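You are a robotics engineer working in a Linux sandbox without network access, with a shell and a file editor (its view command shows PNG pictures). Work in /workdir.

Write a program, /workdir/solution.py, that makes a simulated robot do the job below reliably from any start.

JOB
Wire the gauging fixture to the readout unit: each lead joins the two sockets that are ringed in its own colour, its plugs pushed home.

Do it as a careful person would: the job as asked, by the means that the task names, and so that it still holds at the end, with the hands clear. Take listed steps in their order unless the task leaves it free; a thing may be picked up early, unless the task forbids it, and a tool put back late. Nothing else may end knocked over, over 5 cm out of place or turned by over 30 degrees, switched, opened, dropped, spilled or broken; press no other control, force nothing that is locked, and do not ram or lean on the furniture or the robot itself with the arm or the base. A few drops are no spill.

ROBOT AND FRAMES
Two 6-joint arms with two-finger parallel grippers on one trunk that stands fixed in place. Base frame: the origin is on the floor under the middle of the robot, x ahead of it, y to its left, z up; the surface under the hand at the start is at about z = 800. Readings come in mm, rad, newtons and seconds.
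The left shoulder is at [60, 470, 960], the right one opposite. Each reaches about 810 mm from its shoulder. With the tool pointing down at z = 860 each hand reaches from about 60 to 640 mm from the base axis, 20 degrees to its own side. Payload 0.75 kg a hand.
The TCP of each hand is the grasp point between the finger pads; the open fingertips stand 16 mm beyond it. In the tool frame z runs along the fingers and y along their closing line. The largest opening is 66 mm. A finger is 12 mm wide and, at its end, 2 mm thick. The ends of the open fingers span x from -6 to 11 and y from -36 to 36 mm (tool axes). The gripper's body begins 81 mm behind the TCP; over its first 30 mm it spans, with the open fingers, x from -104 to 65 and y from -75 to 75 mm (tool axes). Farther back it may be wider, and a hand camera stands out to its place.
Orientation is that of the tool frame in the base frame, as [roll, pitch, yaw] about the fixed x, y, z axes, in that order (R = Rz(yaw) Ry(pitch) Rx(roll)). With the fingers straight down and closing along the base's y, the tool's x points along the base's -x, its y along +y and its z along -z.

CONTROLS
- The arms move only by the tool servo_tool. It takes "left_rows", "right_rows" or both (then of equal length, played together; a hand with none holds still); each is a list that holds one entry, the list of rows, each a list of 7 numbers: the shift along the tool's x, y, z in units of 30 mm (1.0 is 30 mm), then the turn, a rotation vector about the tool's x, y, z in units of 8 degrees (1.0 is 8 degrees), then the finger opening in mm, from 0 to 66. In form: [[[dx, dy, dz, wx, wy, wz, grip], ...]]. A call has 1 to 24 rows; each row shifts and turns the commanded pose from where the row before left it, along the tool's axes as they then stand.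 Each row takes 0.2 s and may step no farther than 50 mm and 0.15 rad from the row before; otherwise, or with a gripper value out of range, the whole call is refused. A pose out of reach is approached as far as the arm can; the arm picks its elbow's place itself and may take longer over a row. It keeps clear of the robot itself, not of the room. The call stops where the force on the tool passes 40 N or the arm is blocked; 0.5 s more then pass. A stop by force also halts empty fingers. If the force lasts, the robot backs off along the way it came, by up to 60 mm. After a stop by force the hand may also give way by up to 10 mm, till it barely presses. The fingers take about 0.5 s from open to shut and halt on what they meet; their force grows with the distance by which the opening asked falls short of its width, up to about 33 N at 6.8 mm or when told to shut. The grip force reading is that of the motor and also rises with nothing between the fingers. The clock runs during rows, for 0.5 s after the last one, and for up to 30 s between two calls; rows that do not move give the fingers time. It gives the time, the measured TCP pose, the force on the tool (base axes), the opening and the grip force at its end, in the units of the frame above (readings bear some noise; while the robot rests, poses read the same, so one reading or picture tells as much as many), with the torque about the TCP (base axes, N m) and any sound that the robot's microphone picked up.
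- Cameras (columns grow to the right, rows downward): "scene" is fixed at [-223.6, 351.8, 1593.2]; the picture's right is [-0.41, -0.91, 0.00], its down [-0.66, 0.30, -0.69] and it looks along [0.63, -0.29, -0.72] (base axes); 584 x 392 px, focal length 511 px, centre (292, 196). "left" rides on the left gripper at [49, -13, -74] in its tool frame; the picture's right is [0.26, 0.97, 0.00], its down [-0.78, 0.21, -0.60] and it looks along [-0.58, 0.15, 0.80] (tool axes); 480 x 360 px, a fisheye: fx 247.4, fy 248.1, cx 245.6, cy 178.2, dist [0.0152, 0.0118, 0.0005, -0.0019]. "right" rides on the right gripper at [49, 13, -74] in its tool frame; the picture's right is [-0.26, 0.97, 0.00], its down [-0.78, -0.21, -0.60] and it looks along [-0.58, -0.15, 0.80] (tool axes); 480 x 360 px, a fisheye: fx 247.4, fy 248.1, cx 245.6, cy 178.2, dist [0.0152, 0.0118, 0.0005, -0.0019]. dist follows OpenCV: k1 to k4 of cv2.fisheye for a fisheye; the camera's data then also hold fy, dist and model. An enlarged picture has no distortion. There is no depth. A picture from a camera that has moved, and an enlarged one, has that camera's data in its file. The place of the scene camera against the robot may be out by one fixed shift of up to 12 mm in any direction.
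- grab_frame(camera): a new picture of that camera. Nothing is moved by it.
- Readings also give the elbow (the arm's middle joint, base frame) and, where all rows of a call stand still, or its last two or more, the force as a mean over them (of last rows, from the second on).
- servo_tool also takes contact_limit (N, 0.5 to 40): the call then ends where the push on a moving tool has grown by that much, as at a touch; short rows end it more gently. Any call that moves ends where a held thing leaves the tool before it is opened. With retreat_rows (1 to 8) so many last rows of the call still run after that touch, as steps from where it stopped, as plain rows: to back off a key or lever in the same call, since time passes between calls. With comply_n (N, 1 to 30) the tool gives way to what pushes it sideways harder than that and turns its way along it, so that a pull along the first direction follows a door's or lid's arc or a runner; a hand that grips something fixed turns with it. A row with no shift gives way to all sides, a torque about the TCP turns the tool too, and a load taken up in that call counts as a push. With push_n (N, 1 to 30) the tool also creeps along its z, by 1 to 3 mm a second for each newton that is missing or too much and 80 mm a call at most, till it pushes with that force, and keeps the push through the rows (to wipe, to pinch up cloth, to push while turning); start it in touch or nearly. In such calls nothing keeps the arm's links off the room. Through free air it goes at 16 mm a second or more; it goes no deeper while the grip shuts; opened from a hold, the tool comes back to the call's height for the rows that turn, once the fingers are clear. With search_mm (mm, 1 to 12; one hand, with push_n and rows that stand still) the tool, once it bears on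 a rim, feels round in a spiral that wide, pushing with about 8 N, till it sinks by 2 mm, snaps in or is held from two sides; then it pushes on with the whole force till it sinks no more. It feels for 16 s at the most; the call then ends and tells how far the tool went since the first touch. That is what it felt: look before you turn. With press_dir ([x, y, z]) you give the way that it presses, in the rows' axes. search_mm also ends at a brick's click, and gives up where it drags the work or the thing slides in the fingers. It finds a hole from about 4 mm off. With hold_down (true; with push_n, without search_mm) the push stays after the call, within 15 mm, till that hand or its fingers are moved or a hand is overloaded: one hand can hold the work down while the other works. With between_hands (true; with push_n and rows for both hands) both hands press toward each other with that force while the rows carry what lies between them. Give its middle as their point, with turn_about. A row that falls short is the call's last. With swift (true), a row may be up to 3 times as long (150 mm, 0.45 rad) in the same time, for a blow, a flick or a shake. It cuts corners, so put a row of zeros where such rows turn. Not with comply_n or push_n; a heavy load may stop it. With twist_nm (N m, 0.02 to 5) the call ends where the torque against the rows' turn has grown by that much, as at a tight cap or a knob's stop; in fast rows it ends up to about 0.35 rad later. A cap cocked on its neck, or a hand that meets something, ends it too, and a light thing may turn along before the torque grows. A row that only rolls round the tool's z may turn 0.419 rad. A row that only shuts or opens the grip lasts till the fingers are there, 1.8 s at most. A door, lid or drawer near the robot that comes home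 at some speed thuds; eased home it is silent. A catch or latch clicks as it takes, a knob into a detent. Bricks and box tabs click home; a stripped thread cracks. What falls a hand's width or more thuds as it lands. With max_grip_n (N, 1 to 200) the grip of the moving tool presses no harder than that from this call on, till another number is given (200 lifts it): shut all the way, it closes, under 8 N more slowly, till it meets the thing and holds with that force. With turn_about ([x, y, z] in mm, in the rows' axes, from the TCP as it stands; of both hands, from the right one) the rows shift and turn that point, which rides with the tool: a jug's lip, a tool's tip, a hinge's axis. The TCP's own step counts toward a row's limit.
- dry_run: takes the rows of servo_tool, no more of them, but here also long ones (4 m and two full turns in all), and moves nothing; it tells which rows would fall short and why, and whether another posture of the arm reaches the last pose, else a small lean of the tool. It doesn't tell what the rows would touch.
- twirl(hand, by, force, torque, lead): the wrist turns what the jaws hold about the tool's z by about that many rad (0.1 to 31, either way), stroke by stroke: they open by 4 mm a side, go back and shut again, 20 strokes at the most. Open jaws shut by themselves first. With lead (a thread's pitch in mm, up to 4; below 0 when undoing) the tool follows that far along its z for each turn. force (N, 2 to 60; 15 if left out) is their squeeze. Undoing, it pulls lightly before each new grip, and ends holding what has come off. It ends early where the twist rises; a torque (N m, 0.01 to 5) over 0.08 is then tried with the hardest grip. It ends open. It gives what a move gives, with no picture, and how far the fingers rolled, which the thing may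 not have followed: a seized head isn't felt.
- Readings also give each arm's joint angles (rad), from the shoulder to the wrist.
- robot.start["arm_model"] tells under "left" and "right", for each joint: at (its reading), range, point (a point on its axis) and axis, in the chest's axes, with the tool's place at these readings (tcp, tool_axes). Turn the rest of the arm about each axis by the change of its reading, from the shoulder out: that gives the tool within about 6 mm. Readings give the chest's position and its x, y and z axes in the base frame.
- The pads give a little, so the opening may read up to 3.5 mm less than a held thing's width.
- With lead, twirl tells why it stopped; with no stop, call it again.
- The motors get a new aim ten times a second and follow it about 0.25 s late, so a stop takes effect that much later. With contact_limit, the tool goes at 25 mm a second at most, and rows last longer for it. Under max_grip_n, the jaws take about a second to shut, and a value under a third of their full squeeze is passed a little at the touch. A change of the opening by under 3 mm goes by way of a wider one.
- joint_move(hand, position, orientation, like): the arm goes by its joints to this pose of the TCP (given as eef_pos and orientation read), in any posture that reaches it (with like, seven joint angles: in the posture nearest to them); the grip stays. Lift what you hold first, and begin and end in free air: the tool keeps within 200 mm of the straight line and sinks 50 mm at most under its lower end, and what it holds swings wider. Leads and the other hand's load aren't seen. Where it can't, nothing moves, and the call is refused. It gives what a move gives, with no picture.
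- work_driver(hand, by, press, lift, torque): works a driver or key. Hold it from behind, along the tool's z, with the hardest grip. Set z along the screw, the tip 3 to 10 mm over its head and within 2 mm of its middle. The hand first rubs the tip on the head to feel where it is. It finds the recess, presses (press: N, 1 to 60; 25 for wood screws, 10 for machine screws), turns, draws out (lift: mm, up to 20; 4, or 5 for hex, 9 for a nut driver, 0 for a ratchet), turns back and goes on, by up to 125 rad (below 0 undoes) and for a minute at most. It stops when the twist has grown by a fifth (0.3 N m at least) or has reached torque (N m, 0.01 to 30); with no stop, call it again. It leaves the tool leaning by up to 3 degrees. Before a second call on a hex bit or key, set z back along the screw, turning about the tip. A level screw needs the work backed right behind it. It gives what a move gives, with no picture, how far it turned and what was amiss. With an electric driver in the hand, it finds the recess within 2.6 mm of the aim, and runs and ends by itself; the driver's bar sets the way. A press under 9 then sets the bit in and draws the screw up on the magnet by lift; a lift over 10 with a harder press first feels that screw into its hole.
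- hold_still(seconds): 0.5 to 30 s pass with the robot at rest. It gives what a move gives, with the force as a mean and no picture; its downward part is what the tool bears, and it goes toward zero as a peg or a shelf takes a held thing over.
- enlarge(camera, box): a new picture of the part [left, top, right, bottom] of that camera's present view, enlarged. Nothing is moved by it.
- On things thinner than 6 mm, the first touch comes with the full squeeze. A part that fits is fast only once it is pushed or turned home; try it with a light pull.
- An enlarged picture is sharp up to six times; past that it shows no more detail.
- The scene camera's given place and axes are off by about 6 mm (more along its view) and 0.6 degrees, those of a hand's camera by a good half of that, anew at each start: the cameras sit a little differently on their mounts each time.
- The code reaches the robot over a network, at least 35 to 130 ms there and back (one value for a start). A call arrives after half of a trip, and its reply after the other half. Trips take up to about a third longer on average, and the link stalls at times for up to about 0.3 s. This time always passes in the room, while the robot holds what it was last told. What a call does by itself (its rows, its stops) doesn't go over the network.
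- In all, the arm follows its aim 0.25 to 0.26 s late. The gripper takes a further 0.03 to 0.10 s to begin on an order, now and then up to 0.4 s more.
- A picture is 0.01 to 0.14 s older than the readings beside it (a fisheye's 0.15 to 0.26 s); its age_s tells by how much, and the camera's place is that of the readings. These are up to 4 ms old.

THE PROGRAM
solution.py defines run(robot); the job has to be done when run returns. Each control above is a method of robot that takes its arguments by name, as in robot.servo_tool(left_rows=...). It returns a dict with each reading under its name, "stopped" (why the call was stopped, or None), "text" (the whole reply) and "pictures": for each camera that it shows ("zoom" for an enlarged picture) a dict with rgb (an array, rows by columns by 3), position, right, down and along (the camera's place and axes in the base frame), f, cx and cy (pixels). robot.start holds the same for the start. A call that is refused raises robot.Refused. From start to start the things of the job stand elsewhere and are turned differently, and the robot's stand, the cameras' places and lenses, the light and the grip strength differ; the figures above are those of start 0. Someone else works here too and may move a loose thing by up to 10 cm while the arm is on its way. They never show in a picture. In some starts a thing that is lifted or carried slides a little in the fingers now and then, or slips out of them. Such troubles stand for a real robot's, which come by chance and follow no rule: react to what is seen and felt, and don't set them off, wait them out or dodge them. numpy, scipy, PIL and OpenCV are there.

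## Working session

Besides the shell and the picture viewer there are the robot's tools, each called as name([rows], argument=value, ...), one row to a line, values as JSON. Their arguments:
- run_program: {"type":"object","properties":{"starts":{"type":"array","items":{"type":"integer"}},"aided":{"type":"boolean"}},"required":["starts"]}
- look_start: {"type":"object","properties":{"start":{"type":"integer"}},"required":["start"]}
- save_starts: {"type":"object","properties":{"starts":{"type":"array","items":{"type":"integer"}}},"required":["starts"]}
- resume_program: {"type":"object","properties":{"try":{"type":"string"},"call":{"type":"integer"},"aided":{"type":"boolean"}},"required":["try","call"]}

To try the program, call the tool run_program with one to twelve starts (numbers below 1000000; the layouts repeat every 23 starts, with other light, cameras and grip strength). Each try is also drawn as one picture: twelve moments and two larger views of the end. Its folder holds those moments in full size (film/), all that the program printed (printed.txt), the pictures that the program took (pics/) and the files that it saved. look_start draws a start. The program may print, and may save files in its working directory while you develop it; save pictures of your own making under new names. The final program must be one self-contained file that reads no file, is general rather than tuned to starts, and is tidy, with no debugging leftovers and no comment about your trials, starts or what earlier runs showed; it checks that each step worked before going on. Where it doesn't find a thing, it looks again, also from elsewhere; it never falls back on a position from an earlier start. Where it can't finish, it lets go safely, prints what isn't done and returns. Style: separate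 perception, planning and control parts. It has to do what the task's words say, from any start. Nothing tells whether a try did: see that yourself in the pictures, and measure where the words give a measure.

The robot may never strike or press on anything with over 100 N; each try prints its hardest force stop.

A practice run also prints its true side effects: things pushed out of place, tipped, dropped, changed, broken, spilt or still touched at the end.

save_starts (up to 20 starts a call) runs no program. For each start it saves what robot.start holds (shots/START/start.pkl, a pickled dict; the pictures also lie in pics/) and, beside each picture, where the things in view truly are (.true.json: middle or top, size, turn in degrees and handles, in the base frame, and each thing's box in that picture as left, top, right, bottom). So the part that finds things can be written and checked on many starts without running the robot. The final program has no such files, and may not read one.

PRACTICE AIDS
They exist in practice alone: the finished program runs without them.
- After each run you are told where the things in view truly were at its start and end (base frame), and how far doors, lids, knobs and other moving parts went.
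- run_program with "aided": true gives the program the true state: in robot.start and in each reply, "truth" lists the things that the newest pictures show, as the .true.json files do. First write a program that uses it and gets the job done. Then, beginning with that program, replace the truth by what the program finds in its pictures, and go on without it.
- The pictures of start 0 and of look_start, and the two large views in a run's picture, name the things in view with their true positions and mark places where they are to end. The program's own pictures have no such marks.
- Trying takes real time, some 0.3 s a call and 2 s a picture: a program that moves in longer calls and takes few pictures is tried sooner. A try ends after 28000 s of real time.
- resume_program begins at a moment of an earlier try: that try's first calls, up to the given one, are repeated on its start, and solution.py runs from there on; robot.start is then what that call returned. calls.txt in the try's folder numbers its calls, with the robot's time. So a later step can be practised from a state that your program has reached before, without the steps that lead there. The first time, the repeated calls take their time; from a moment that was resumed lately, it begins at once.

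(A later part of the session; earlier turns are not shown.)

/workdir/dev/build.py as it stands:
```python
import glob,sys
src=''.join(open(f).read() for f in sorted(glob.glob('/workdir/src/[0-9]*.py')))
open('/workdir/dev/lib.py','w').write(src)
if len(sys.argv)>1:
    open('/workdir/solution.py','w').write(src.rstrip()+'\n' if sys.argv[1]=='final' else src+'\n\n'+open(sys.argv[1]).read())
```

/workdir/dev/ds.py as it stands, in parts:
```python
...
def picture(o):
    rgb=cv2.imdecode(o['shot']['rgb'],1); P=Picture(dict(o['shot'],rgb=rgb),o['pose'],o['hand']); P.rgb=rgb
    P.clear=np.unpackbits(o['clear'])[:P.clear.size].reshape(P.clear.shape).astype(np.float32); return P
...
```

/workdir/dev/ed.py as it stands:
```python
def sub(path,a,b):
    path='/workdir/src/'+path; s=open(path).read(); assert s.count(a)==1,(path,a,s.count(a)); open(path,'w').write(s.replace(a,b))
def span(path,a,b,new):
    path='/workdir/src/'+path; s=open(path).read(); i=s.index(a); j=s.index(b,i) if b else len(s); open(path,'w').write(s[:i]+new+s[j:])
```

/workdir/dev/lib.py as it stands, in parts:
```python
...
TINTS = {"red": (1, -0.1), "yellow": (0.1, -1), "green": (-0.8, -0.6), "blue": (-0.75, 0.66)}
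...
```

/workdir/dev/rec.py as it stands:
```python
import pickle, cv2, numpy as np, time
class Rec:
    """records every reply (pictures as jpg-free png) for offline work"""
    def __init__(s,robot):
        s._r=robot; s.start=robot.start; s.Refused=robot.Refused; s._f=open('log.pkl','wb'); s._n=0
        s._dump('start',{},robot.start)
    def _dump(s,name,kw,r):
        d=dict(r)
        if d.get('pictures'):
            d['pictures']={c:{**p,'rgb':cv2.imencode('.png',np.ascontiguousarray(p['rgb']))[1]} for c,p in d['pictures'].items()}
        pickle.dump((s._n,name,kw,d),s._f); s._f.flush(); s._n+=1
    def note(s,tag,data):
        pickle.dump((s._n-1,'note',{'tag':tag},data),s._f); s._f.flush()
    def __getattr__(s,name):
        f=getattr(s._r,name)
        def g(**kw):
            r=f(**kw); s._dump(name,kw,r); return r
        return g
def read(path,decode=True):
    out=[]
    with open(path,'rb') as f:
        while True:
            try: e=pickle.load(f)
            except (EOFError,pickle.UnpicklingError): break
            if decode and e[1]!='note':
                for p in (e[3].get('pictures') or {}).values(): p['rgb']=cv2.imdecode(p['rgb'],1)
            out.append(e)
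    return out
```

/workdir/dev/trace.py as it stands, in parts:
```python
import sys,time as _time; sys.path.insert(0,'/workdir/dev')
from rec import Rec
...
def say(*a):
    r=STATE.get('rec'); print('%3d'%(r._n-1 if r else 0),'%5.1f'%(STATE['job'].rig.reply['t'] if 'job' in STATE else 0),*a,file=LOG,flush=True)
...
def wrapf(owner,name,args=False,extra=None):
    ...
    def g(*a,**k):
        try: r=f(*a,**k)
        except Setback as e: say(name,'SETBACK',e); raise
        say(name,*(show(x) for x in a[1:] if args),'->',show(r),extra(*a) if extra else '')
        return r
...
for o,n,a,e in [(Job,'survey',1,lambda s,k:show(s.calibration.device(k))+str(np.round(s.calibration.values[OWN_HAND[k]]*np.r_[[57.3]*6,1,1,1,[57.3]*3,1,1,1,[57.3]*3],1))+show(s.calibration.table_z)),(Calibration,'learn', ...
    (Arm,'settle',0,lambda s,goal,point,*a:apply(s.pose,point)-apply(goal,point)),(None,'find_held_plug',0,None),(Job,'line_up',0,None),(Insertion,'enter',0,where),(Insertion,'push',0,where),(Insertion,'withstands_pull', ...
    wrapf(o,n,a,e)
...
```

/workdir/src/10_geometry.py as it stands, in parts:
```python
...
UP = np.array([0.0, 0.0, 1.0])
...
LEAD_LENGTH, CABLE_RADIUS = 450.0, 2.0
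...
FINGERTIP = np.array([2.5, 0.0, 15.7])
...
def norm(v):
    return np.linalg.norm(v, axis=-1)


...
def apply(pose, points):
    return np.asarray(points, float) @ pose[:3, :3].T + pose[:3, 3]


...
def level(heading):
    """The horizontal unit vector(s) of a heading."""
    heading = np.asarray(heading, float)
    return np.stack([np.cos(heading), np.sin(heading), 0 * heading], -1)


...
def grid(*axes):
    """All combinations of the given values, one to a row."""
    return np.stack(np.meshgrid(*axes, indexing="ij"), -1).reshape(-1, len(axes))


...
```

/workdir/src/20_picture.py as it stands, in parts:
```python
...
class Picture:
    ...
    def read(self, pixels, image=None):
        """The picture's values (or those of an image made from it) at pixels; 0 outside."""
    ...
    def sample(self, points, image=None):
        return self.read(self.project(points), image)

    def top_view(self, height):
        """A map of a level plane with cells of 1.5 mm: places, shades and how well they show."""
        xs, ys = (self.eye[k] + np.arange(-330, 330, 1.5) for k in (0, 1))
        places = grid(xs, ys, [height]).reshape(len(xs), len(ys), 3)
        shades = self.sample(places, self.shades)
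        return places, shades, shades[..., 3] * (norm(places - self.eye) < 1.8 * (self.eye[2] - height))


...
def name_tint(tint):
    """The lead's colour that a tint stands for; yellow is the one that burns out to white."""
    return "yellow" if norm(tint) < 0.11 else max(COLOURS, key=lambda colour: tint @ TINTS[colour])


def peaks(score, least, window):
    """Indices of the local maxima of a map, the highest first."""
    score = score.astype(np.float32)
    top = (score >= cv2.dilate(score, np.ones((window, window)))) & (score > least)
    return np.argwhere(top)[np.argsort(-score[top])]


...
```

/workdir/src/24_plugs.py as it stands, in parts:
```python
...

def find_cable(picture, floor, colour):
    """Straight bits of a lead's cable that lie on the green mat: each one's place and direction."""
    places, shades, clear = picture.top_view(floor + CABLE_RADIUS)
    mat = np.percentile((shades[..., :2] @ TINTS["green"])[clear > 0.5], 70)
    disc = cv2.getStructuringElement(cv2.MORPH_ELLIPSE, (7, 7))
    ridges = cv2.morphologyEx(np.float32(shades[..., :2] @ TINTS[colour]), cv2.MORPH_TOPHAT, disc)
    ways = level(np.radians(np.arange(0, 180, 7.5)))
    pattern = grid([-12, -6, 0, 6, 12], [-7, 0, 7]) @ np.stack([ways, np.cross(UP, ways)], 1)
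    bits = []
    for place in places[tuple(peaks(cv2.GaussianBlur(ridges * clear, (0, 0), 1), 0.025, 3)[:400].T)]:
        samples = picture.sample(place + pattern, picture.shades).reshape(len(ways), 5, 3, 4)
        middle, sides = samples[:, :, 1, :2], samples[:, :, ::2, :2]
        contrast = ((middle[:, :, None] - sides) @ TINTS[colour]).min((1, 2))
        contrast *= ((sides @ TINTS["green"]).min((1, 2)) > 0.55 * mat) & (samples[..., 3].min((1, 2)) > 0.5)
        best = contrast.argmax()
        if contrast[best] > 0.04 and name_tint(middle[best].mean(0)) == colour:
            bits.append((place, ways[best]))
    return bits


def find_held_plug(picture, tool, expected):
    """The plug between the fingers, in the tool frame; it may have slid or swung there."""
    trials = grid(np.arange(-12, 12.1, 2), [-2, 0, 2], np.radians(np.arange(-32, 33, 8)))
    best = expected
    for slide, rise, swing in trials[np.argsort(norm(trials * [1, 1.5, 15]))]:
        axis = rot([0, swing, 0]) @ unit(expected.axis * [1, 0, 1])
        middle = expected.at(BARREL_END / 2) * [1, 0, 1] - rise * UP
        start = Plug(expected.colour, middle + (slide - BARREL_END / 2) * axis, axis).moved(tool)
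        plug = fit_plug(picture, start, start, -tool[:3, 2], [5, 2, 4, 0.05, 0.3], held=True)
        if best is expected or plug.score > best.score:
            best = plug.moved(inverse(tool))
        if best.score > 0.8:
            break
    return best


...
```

View /workdir/view/a.png

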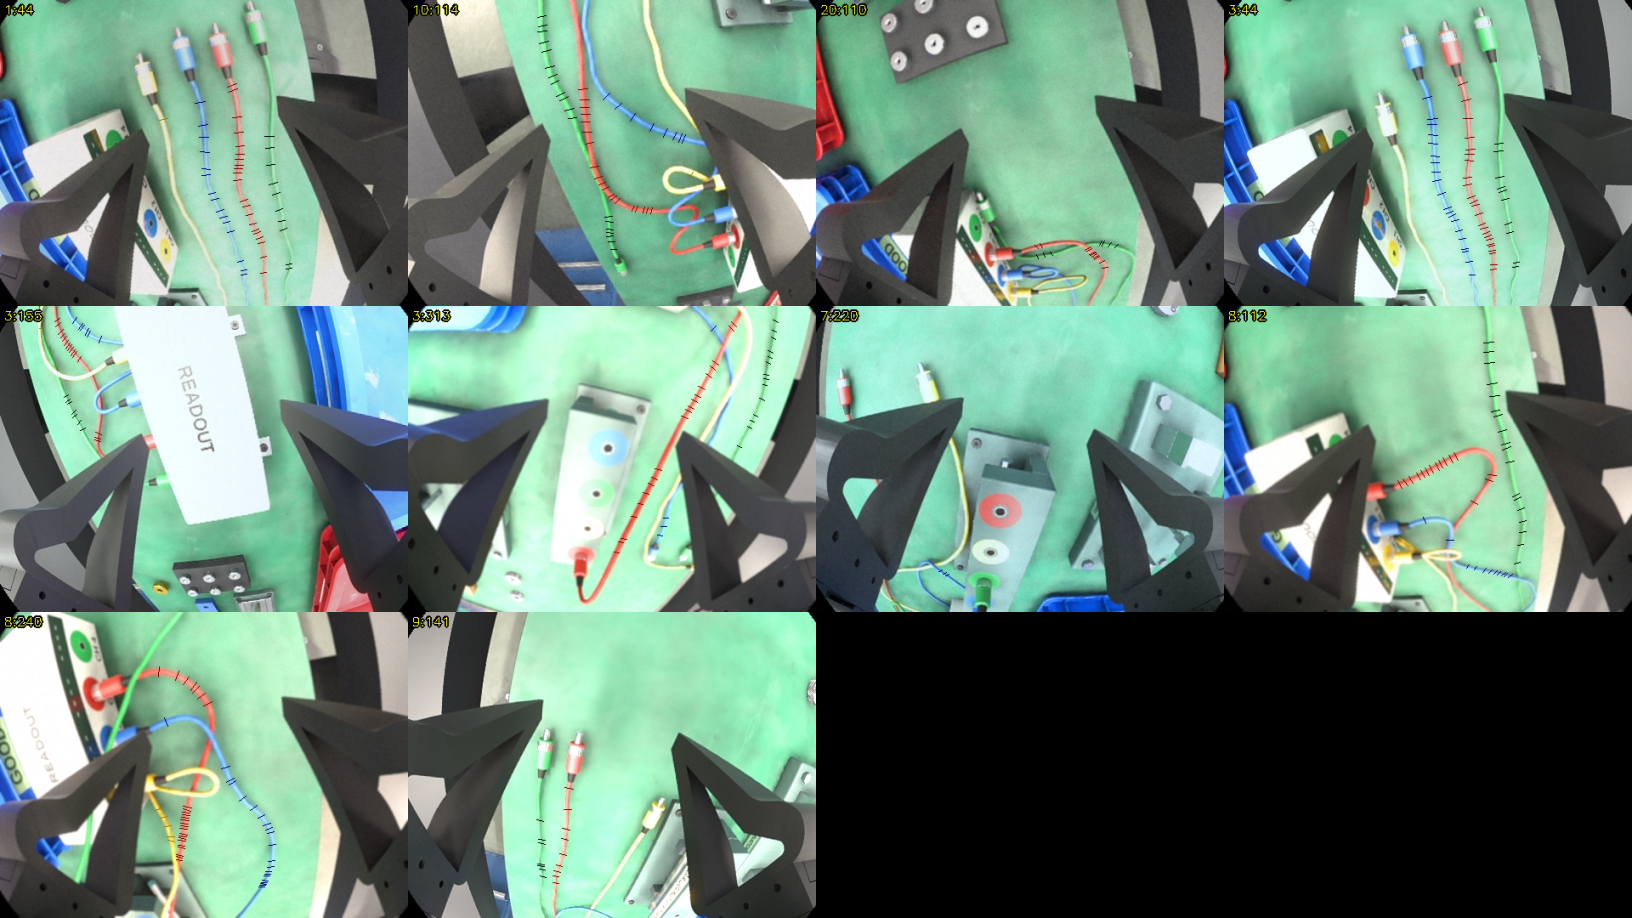

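```bash
cd /workdir; OMP_NUM_THREADS=1 python /tmp/fc.py 017_start1 017_start3 017_start7 017_start8 017_start20 017_start9
```

```text
017_start1 44 0.12786483764648438
017_start1 138 0.11422324180603027
017_start3 44 0.1060481071472168
017_start3 48 0.09961581230163574
017_start7 43 0.11573219299316406
017_start7 47 0.10569286346435547
017_start8 43 0.1097421646118164
017_start8 47 0.10661745071411133
017_start20 44 0.09500741958618164
017_start20 106 0.1047356128692627
017_start9 44 0.10430717468261719
017_start9 115 0.11583852767944336
```

View /workdir/view/a.png

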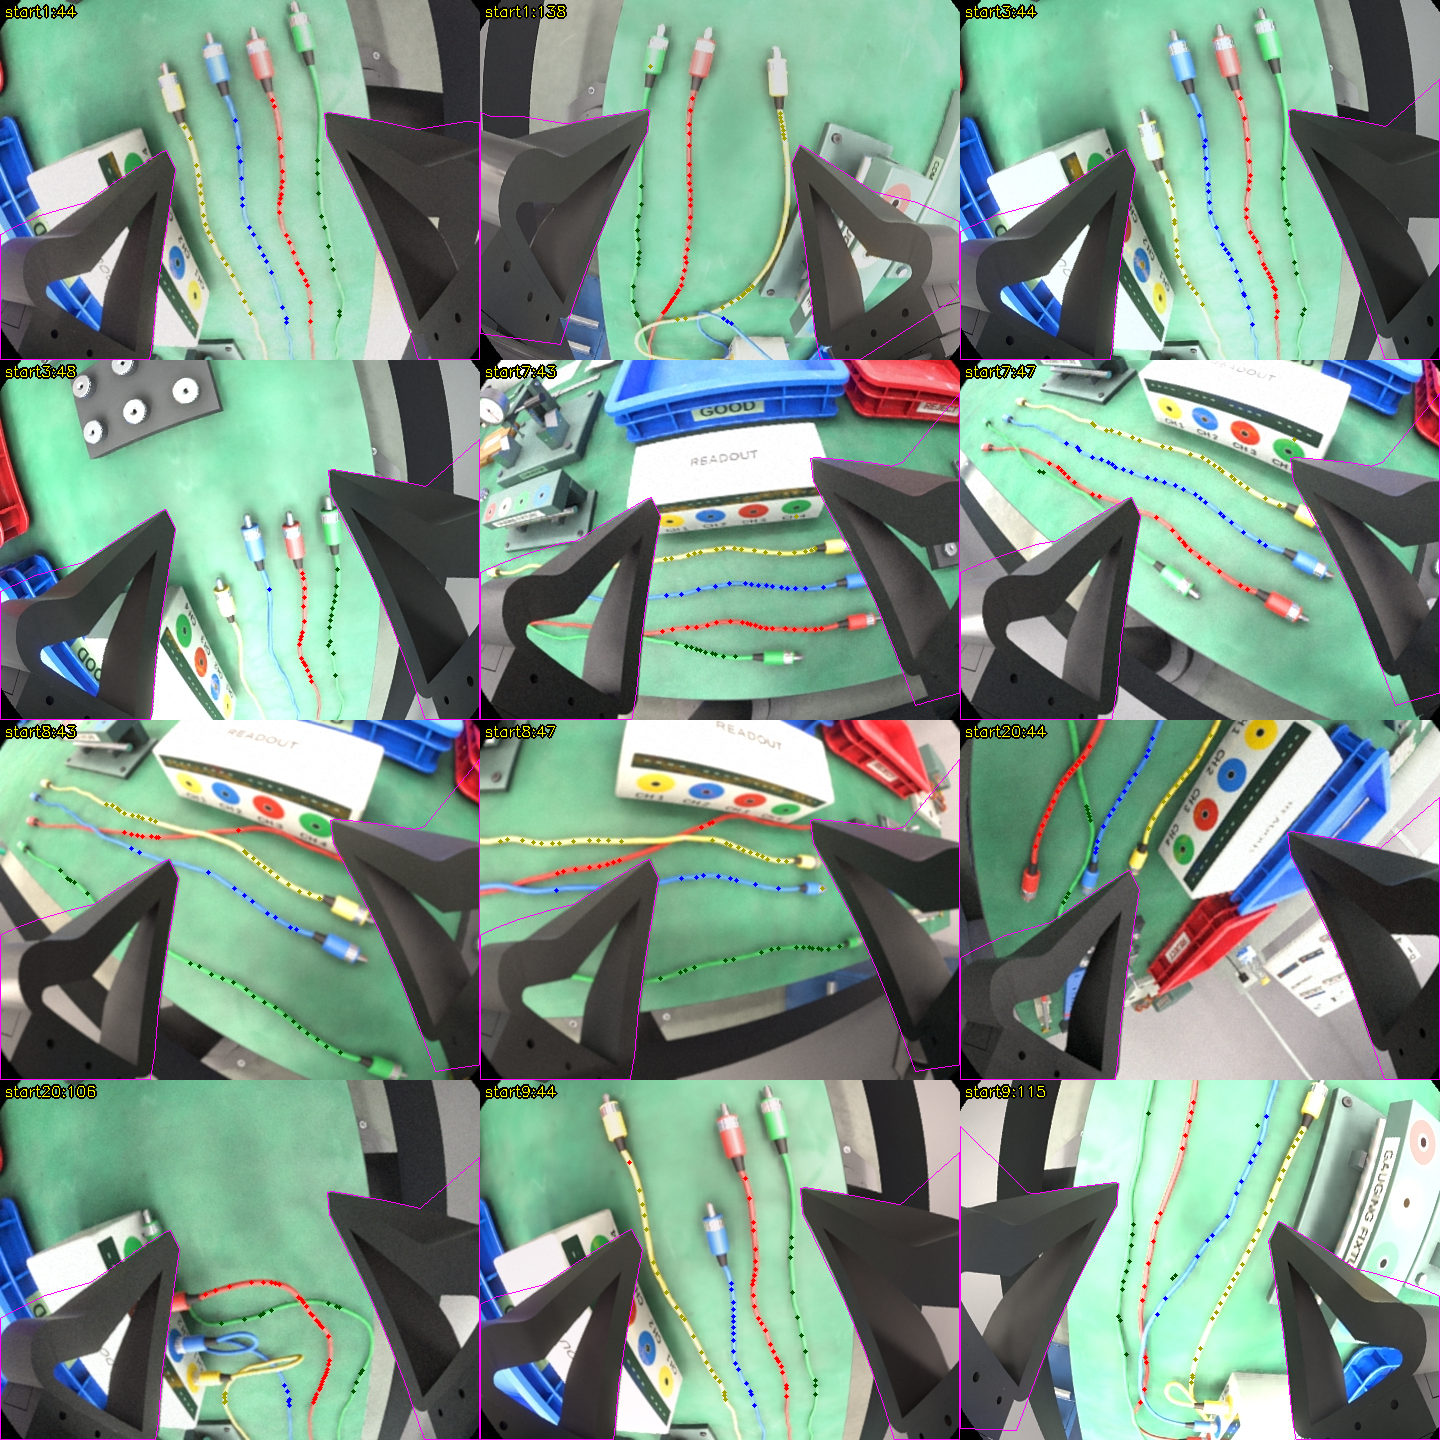

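```bash
cd /workdir; cat > /tmp/e.py <<'E'
import sys; sys.path.insert(0,'/workdir/dev')
from ed import *
span('24_plugs.py','def find_cable(','def find_held_plug','''def find_cable(picture, floor, colour):
    """Straight bits of a lead's cable that lie on the green mat: each one's place and direction."""
    places, shades, clear = picture.top_view(floor + CABLE_RADIUS)
    mat = np.percentile((shades[..., :2] @ TINTS["green"])[clear > 0.5], 70)
    tint = TINTS["red" if colour == "yellow" else colour]   # the way that it differs from the mat
    disc = cv2.getStructuringElement(cv2.MORPH_ELLIPSE, (7, 7))
    ridges = cv2.morphologyEx(np.float32(shades[..., :2] @ tint), cv2.MORPH_TOPHAT, disc)
    spots = peaks(cv2.GaussianBlur(ridges * clear, (0, 0), 1), 0.025, 3)[:600]
    ways = level(np.radians(np.arange(0, 180, 7.5)))
    pattern = grid([-12, -6, 0, 6, 12], [-7, 0, 7]) @ np.stack([ways, np.cross(UP, ways)], 1)
    bits = []
    for place in places[tuple(spots.T)]:
        samples = picture.sample(place + pattern, picture.shades).reshape(len(ways), 5, 3, 4)
        middle, sides = samples[:, :, 1], samples[:, :, ::2]
        contrast = ((middle[:, :, None] - sides)[..., :2] @ tint).min((1, 2))
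        on_mat = (sides[..., :2] @ TINTS["green"]).min((1, 2)) > 0.55 * mat
        best = (contrast * (on_mat & (samples[..., 3].min((1, 2)) > 0.5))).argmax()
        own, ground = middle[best].mean(0), sides[best].mean((0, 1))
        if (on_mat[best] and contrast[best] > 0.04 and own[2] > ground[2] - 0.2
                and name_tint(own[:2] - 0.3 * ground[:2]) == colour):
            bits.append((place, ways[best]))
    return [(place, way) for place, way in bits
            if sum(norm(other - place) < 35 and norm(np.cross(other - place, way)) < 4 for other, _ in bits) > 2]


''')
E
python /tmp/e.py
python - <<'E'
s=open('/workdir/dev/trace.py').read()
s=s.replace("CAP=900","CAP=1300").replace("(Job,'put_down',0,None),","(Job,'put_down',0,None),(Job,'haul_in',1,None),(Arm,'pinch',1,lambda s,*a:f'{s.width} {apply(s.pose,FINGERTIP)}'),(Job,'pull_out',0,None),(Job,'pick',1,None),")
s=s.replace("        say(name,*(show","        if name=='pull_out' and r is None: return r\n        say(name,*(show")
open('/workdir/dev/trace.py','w').write(s)
E
python dev/build.py dev/trace.py; python -c "import solution"; rm -f my.txt
```

```text
(no output)
```

run_program(starts=[4,3,7,8,11,12], aided=true)

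```text
start 4: the program ran to its end; ended at 1304 s after 519 calls; force stops 1, the hardest at 40 N; side effects: none; picture: runs/018_start4/film.png
truly, at the start (base frame, mm): green lead middle [363.0, 123.0, 802.0]; green plug middle [362.0, 372.0, 806.0], turned -1.0 degrees; green plug middle [356.0, -125.0, 806.0], turned 179.0 degrees; red lead middle [398.0, 226.0, 797.0]; red plug middle [474.0, 444.0, 807.0], turned -8.0 degrees; red plug middle [296.0, 93.0, 701.0], turned 136.0 degrees; blue lead middle [409.0, 97.0, 802.0]; blue plug middle [408.0, 342.0, 806.0], turned -6.0 degrees; blue plug middle [419.0, -147.0, 806.0], turned 177.0 degrees; yellow lead middle [403.0, 37.0, 805.0]; yellow plug middle [383.0, 269.0, 807.0], turned 15.0 degrees; yellow plug middle [364.0, -202.0, 806.0], turned 170.0 degrees; drill bush middle [434.0, -240.0, 815.0], turned -90.0 degrees; drill bush middle [470.0, -240.0, 815.0], turned -90.0 degrees; thumb nut middle [373.0, -280.0, 807.0], turned -90.0 degrees; drill bush middle [434.0, -276.0, 815.0], turned -90.0 degrees
truly, at the end (base frame, mm): green lead middle [450.0, 80.0, 861.0]; green plug middle [528.0, 234.0, 882.0], turned -54.0 degrees; green plug middle [478.0, -75.0, 830.0], turned -91.0 degrees; red lead middle [453.0, -33.0, 833.0]; red plug middle [478.0, -35.0, 830.0], turned -90.0 degrees; red plug middle [468.0, -57.0, 807.0], turned 94.0 degrees; blue lead middle [449.0, 95.0, 856.0]; blue plug middle [528.0, 194.0, 882.0], turned -148.0 degrees; blue plug middle [477.0, 4.0, 830.0], turned -86.0 degrees; yellow lead middle [492.0, 126.0, 863.0]; yellow plug middle [478.0, 45.0, 830.0], turned -91.0 degrees; shaft blank middle [374.0, -480.0, 819.0], turned 90.0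 degrees; 8 mm GO ring gauge middle [635.0, 515.0, 805.0], turned -103.0 degrees; dial arm middle [688.0, 316.0, 925.0], turned to -0.0 degrees (shut 0.0, open 100.0); bush plate middle [438.0, -480.0, 806.0], turned -89.0 degrees; 10 mm GO ring gauge middle [635.0, 595.0, 805.0], turned -78.0 degrees
truly, parts that move: dial needle turns from 0 (shut) to 576 (open) degrees: -0.1 at the start, -0.1 to -0.1 on the way, -0.1 at the end; dial arm turns from 0 (shut) to 100 (open) degrees: -0 at the start, -0 to -0 on the way, -0 at the end; dial plunger slides from 0 (shut) to 8 (open) mm: -0 at the start, -0 to -0 on the way, -0 at the end; lid of the gauge case turns from 0 (shut) to 105 (open) degrees: -0 at the start, -0 to -0 on the way, -0 at the end
red at the readout: no plug was seen that the fingers can reach
red at the readout: the plug cannot go in as it is held
red at the readout: the plug cannot go in as it is held
red at the fixture: no plug was seen that the fingers can reach
red at the fixture: the fingers closed to 0.0 mm, which is not a cable
red at the fixture: no plug was seen that the fingers can reach
red at the fixture: no plug was seen that the fingers can reach
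red at the fixture: the fingers closed to 0.0 mm, which is not a cable
red at the fixture: no plug was seen that the fingers can reach
ions)
  File "solution.py", line 1820, in call
    if self.reply['t']>CAP: raise RuntimeError('practice cap')
                            ^^^^^^^^^^^^^^^^^^^^^^^^^^^^^^^^^^
RuntimeError: practice cap

start 3: the program ran to its end; ended at 395 s after 202 calls; force stops 0; side effects: none; picture: runs/018_start3/film.png
truly, at the start (base frame, mm): green lead middle [266.0, 20.0, 802.0]; green plug middle [263.0, 269.0, 806.0], turned 0.0 degrees; green plug middle [263.0, -229.0, 806.0], turned 180.0 degrees; red lead middle [295.0, 20.0, 803.0]; red plug middle [292.0, 264.0, 806.0], turned 0.0 degrees; red plug middle [292.0, -224.0, 806.0], turned 180.0 degrees; blue lead middle [325.0, 20.0, 803.0]; blue plug middle [321.0, 269.0, 806.0], turned 0.0 degrees; blue plug middle [321.0, -229.0, 806.0], turned 180.0 degrees; yellow lead middle [371.0, 60.0, 803.0]; yellow plug middle [378.0, 304.0, 806.0], turned -2.0 degrees; yellow plug middle [357.0, -183.0, 806.0], turned 177.0 degrees; drill bush middle [334.0, -340.0, 815.0], turned -90.0 degrees; dial arm middle [588.0, 216.0, 925.0], turned to -0.0 degrees (shut 0.0, open 100.0); drill bush middle [370.0, -340.0, 815.0], turned -90.0 degrees; dial plunger middle [575.0, 220.0, 874.0], slid to -0.0 (shut 0.0, open 8.0)
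truly, at the end (base frame, mm): green lead middle [365.0, -15.0, 865.0]; green plug middle [428.0, 135.0, 881.0], turned -58.0 degrees; green plug middle [378.0, -175.0, 830.0], turned -91.0 degrees; red lead middle [357.0, 41.0, 864.0]; red plug middle [428.0, 215.0, 881.0], turned -66.0 degrees; red plug middle [378.0, -135.0, 830.0], turned -92.0 degrees; blue lead middle [371.0, -2.0, 846.0]; blue plug middle [428.0, 95.0, 881.0], turned 10.0 degrees; blue plug middle [378.0, -95.0, 830.0], turned -89.0 degrees; yellow lead middle [384.0, 54.0, 872.0]; yellow plug middle [428.0, 175.0, 881.0], turned -1.0 degrees; yellow plug middle [378.0, -55.0, 830.0], turned -99.0 degrees; shaft blank middle [274.0, -580.0, 819.0], turned 90.0 degrees; drill bush middle [334.0, -376.0, 815.0], turned -90.0 degrees; bush plate middle [338.0, -580.0, 806.0], turned -89.0 degrees; drill bush middle [370.0, -376.0, 815.0], turned -90.0 degrees
truly, parts that move: dial arm turns from 0 (shut) to 100 (open) degrees: -0 at the start, -0 to -0 on the way, -0 at the end; dial plunger slides from 0 (shut) to 8 (open) mm: -0 at the start, -0 to -0 on the way, -0 at the end; dial needle turns from 0 (shut) to 576 (open) degrees: -0.1 at the start, -0.1 to -0.1 on the way, -0.1 at the end
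All four leads are connected.

start 7: the program ran to its end; ended at 473 s after 238 calls; force stops 0; side effects: none; picture: runs/018_start7/film.png
truly, at the start (base frame, mm): green lead middle [281.0, 102.0, 803.0]; green plug middle [297.0, 350.0, 806.0], turned -6.0 degrees; green plug middle [260.0, -146.0, 806.0], turned 174.0 degrees; red lead middle [286.0, 19.0, 803.0]; red plug middle [259.0, 259.0, 806.0], turned 15.0 degrees; red plug middle [282.0, -225.0, 806.0], turned 179.0 degrees; blue lead middle [325.0, 20.0, 803.0]; blue plug middle [321.0, 269.0, 806.0], turned 0.0 degrees; blue plug middle [321.0, -229.0, 806.0], turned 180.0 degrees; yellow lead middle [362.0, 29.0, 803.0]; yellow plug middle [360.0, 273.0, 806.0], turned 0.0 degrees; yellow plug middle [357.0, -214.0, 806.0], turned 180.0 degrees; dial arm middle [588.0, 216.0, 925.0], turned to -0.0 degrees (shut 0.0, open 100.0); dial plunger middle [575.0, 220.0, 874.0], slid to -0.0 (shut 0.0, open 8.0); drill bush middle [334.0, -340.0, 815.0], turned -90.0 degrees; drill bush middle [370.0, -340.0, 815.0], turned -90.0 degrees
truly, at the end (base frame, mm): green lead middle [346.0, -19.0, 863.0]; green plug middle [428.0, 135.0, 881.0], turned -66.0 degrees; green plug middle [378.0, -175.0, 830.0], turned -93.0 degrees; red lead middle [362.0, 38.0, 863.0]; red plug middle [428.0, 214.0, 882.0], turned -63.0 degrees; red plug middle [378.0, -135.0, 830.0], turned -89.0 degrees; blue lead middle [367.0, -1.0, 845.0]; blue plug middle [428.0, 95.0, 881.0], turned 5.0 degrees; blue plug middle [378.0, -95.0, 830.0], turned -90.0 degrees; yellow lead middle [369.0, 43.0, 861.0]; yellow plug middle [428.0, 174.0, 881.0], turned 23.0 degrees; yellow plug middle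 [378.0, -55.0, 830.0], turned -90.0 degrees; shaft blank middle [274.0, -580.0, 819.0], turned 90.0 degrees; bush plate middle [338.0, -580.0, 806.0], turned -88.0 degrees; drill bush middle [334.0, -376.0, 815.0], turned -90.0 degrees; drill bush middle [370.0, -376.0, 815.0], turned -90.0 degrees
truly, parts that move: dial arm turns from 0 (shut) to 100 (open) degrees: -0 at the start, -0 to -0 on the way, -0 at the end; dial plunger slides from 0 (shut) to 8 (open) mm: -0 at the start, -0 to -0 on the way, -0 at the end; dial needle turns from 0 (shut) to 576 (open) degrees: -0.1 at the start, -0.1 to -0.1 on the way, -0.1 at the end; right bench drawer slides from 0 (shut) to 340 (open) mm: 0 at the start, 0 to 0 on the way, 0 at the end
All four leads are connected.

start 8: the program ran to its end; ended at 441 s after 222 calls; force stops 0; side effects: none; picture: runs/018_start8/film.png
truly, at the start (base frame, mm): green lead middle [253.0, -5.0, 802.0]; green plug middle [245.0, 244.0, 806.0], turned 1.0 degrees; green plug middle [254.0, -254.0, 806.0], turned -179.0 degrees; red lead middle [342.0, 29.0, 803.0]; red plug middle [284.0, 266.0, 806.0], turned 8.0 degrees; red plug middle [394.0, -207.0, 806.0], turned -175.0 degrees; blue lead middle [322.0, 70.0, 803.0]; blue plug middle [321.0, 319.0, 806.0], turned 0.0 degrees; blue plug middle [321.0, -179.0, 806.0], turned 180.0 degrees; yellow lead middle [354.0, 70.0, 803.0]; yellow plug middle [350.0, 314.0, 806.0], turned 0.0 degrees; yellow plug middle [350.0, -173.0, 806.0], turned -180.0 degrees; drill bush middle [334.0, -290.0, 815.0], turned -90.0 degrees; dial arm middle [588.0, 266.0, 925.0], turned to -0.0 degrees (shut 0.0, open 100.0); drill bush middle [370.0, -290.0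, 815.0], turned -90.0 degrees; drill bush middle [406.0, -290.0, 815.0], turned -90.0 degrees
truly, at the end (base frame, mm): green lead middle [345.0, 37.0, 867.0]; green plug middle [428.0, 185.0, 881.0], turned -81.0 degrees; green plug middle [378.0, -125.0, 830.0], turned -93.0 degrees; red lead middle [390.0, 85.0, 863.0]; red plug middle [428.0, 264.0, 881.0], turned 31.0 degrees; red plug middle [378.0, -84.0, 830.0], turned -97.0 degrees; blue lead middle [354.0, 47.0, 861.0]; blue plug middle [428.0, 144.0, 882.0], turned -45.0 degrees; blue plug middle [378.0, -45.0, 830.0], turned -83.0 degrees; yellow lead middle [374.0, 83.0, 856.0]; yellow plug middle [428.0, 225.0, 881.0], turned 81.0 degrees; yellow plug middle [378.0, -5.0, 830.0], turned -86.0 degrees; shaft blank middle [274.0, -530.0, 819.0], turned 90.0 degrees; bush plate middle [338.0, -530.0, 806.0], turned -88.0 degrees; drill bush middle [334.0, -326.0, 815.0], turned -90.0 degrees; drill bush middle [370.0, -326.0, 815.0], turned -90.0 degrees
truly, parts that move: dial arm turns from 0 (shut) to 100 (open) degrees: -0 at the start, -0 to -0 on the way, -0 at the end; dial plunger slides from 0 (shut) to 8 (open) mm: -0 at the start, -0 to -0 on the way, -0 at the end; dial needle turns from 0 (shut) to 576 (open) degrees: -0.1 at the start, -0.1 to -0.1 on the way, -0.1 at the end
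All four leads are connected.

start 11: the program ran to its end; ended at 407 s after 214 calls; force stops 0; side effects: none; picture: runs/018_start11/film.png
truly, at the start (base frame, mm): green lead middle [251.0, 60.0, 802.0]; green plug middle [251.0, 309.0, 806.0], turned -1.0 degrees; green plug middle [244.0, -188.0, 806.0], turned 179.0 degrees; red lead middle [295.0, 70.0, 803.0]; red plug middle [292.0, 314.0, 806.0], turned 0.0 degrees; red plug middle [292.0, -174.0, 806.0], turned 180.0 degrees; blue lead middle [325.0, 70.0, 803.0]; blue plug middle [321.0, 319.0, 806.0], turned 0.0 degrees; blue plug middle [321.0, -179.0, 806.0], turned 180.0 degrees; yellow lead middle [360.0, 82.0, 803.0]; yellow plug middle [360.0, 326.0, 806.0], turned -1.0 degrees; yellow plug middle [352.0, -161.0, 806.0], turned 179.0 degrees; dial arm middle [588.0, 266.0, 925.0], turned to -0.0 degrees (shut 0.0, open 100.0); drill bush middle [334.0, -290.0, 815.0], turned -90.0 degrees; drill bush middle [370.0, -290.0, 815.0], turned -90.0 degrees; dial plunger middle [575.0, 270.0, 874.0], slid to -0.0 (shut 0.0, open 8.0)
truly, at the end (base frame, mm): green lead middle [365.0, 37.0, 856.0]; green plug middle [428.0, 185.0, 881.0], turned -51.0 degrees; green plug middle [377.0, -125.0, 829.0], turned -101.0 degrees; red lead middle [361.0, 91.0, 863.0]; red plug middle [428.0, 266.0, 882.0], turned -28.0 degrees; red plug middle [377.0, -84.0, 830.0], turned -93.0 degrees; blue lead middle [388.0, 60.0, 853.0]; blue plug middle [428.0, 145.0, 881.0], turned -65.0 degrees; blue plug middle [378.0, -45.0, 830.0], turned -90.0 degrees; yellow lead middle [372.0, 101.0, 863.0]; yellow plug middle [428.0, 225.0, 881.0], turned 20.0 degrees; yellow plug middle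 [377.0, -5.0, 830.0], turned -91.0 degrees; shaft blank middle [274.0, -530.0, 819.0], turned 90.0 degrees; bush plate middle [338.0, -530.0, 806.0], turned -88.0 degrees; drill bush middle [334.0, -326.0, 815.0], turned -90.0 degrees; drill bush middle [370.0, -326.0, 815.0], turned -90.0 degrees
truly, parts that move: dial arm turns from 0 (shut) to 100 (open) degrees: -0 at the start, -0 to -0 on the way, -0 at the end; dial plunger slides from 0 (shut) to 8 (open) mm: -0 at the start, -0 to -0 on the way, -0 at the end; dial needle turns from 0 (shut) to 576 (open) degrees: -0.1 at the start, -0.1 to -0.1 on the way, -0.1 at the end
All four leads are connected.

start 12: the program ran to its end; ended at 391 s after 204 calls; force stops 0; side effects: none; picture: runs/018_start12/film.png
truly, at the start (base frame, mm): green lead middle [304.0, -31.0, 802.0]; green plug middle [295.0, 218.0, 806.0], turned 1.0 degrees; green plug middle [305.0, -279.0, 806.0], turned -179.0 degrees; red lead middle [342.0, -18.0, 803.0]; red plug middle [335.0, 226.0, 806.0], turned 1.0 degrees; red plug middle [341.0, -261.0, 806.0], turned -179.0 degrees; blue lead middle [362.0, -128.0, 803.0]; blue plug middle [376.0, 121.0, 806.0], turned -4.0 degrees; blue plug middle [340.0, -375.0, 806.0], turned 176.0 degrees; yellow lead middle [395.0, -48.0, 803.0]; yellow plug middle [406.0, 196.0, 806.0], turned -4.0 degrees; yellow plug middle [376.0, -290.0, 806.0], turned 176.0 degrees; dial arm middle [638.0, 166.0, 925.0], turned to -0.0 degrees (shut 0.0, open 100.0); drill bush middle [384.0, -390.0, 815.0], turned -90.0 degrees; drill bush middle [420.0, -390.0, 815.0], turned -90.0 degrees; drill bush middle [384.0, -426.0, 815.0], turned -90.0 degrees
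truly, at the end (base frame, mm): green lead middle [393.0, -54.0, 845.0]; green plug middle [478.0, 85.0, 881.0], turned -83.0 degrees; green plug middle [427.0, -225.0, 830.0], turned -90.0 degrees; red lead middle [408.0, -12.0, 867.0]; red plug middle [478.0, 165.0, 881.0], turned -55.0 degrees; red plug middle [428.0, -185.0, 830.0], turned -90.0 degrees; blue lead middle [437.0, -76.0, 846.0]; blue plug middle [478.0, 45.0, 881.0], turned -153.0 degrees; blue plug middle [428.0, -145.0, 830.0], turned -90.0 degrees; yellow lead middle [416.0, 1.0, 850.0]; yellow plug middle [478.0, 124.0, 881.0], turned -137.0 degrees; yellow plug middle [428.0, -105.0, 830.0], turned -82.0 degrees; drill bush middle [384.0, -426.0, 815.0], turned -90.0 degrees; thumb nut middle [323.0, -430.0, 807.0], turned -90.0 degrees; drill bush middle [420.0, -426.0, 815.0], turned -90.0 degrees; drill bush middle [384.0, -390.0, 815.0], turned -90.0 degrees
truly, parts that move: dial arm turns from 0 (shut) to 100 (open) degrees: -0 at the start, -0 to -0 on the way, -0 at the end; dial needle turns from 0 (shut) to 576 (open) degrees: -0.1 at the start, -0.1 to -0.1 on the way, -0.1 at the end; dial plunger slides from 0 (shut) to 8 (open) mm: -0 at the start, -0 to -0 on the way, -0 at the end; right bench drawer slides from 0 (shut) to 340 (open) mm: 0 at the start, 0 to 0 on the way, 0 at the end
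All four leads are connected.
```

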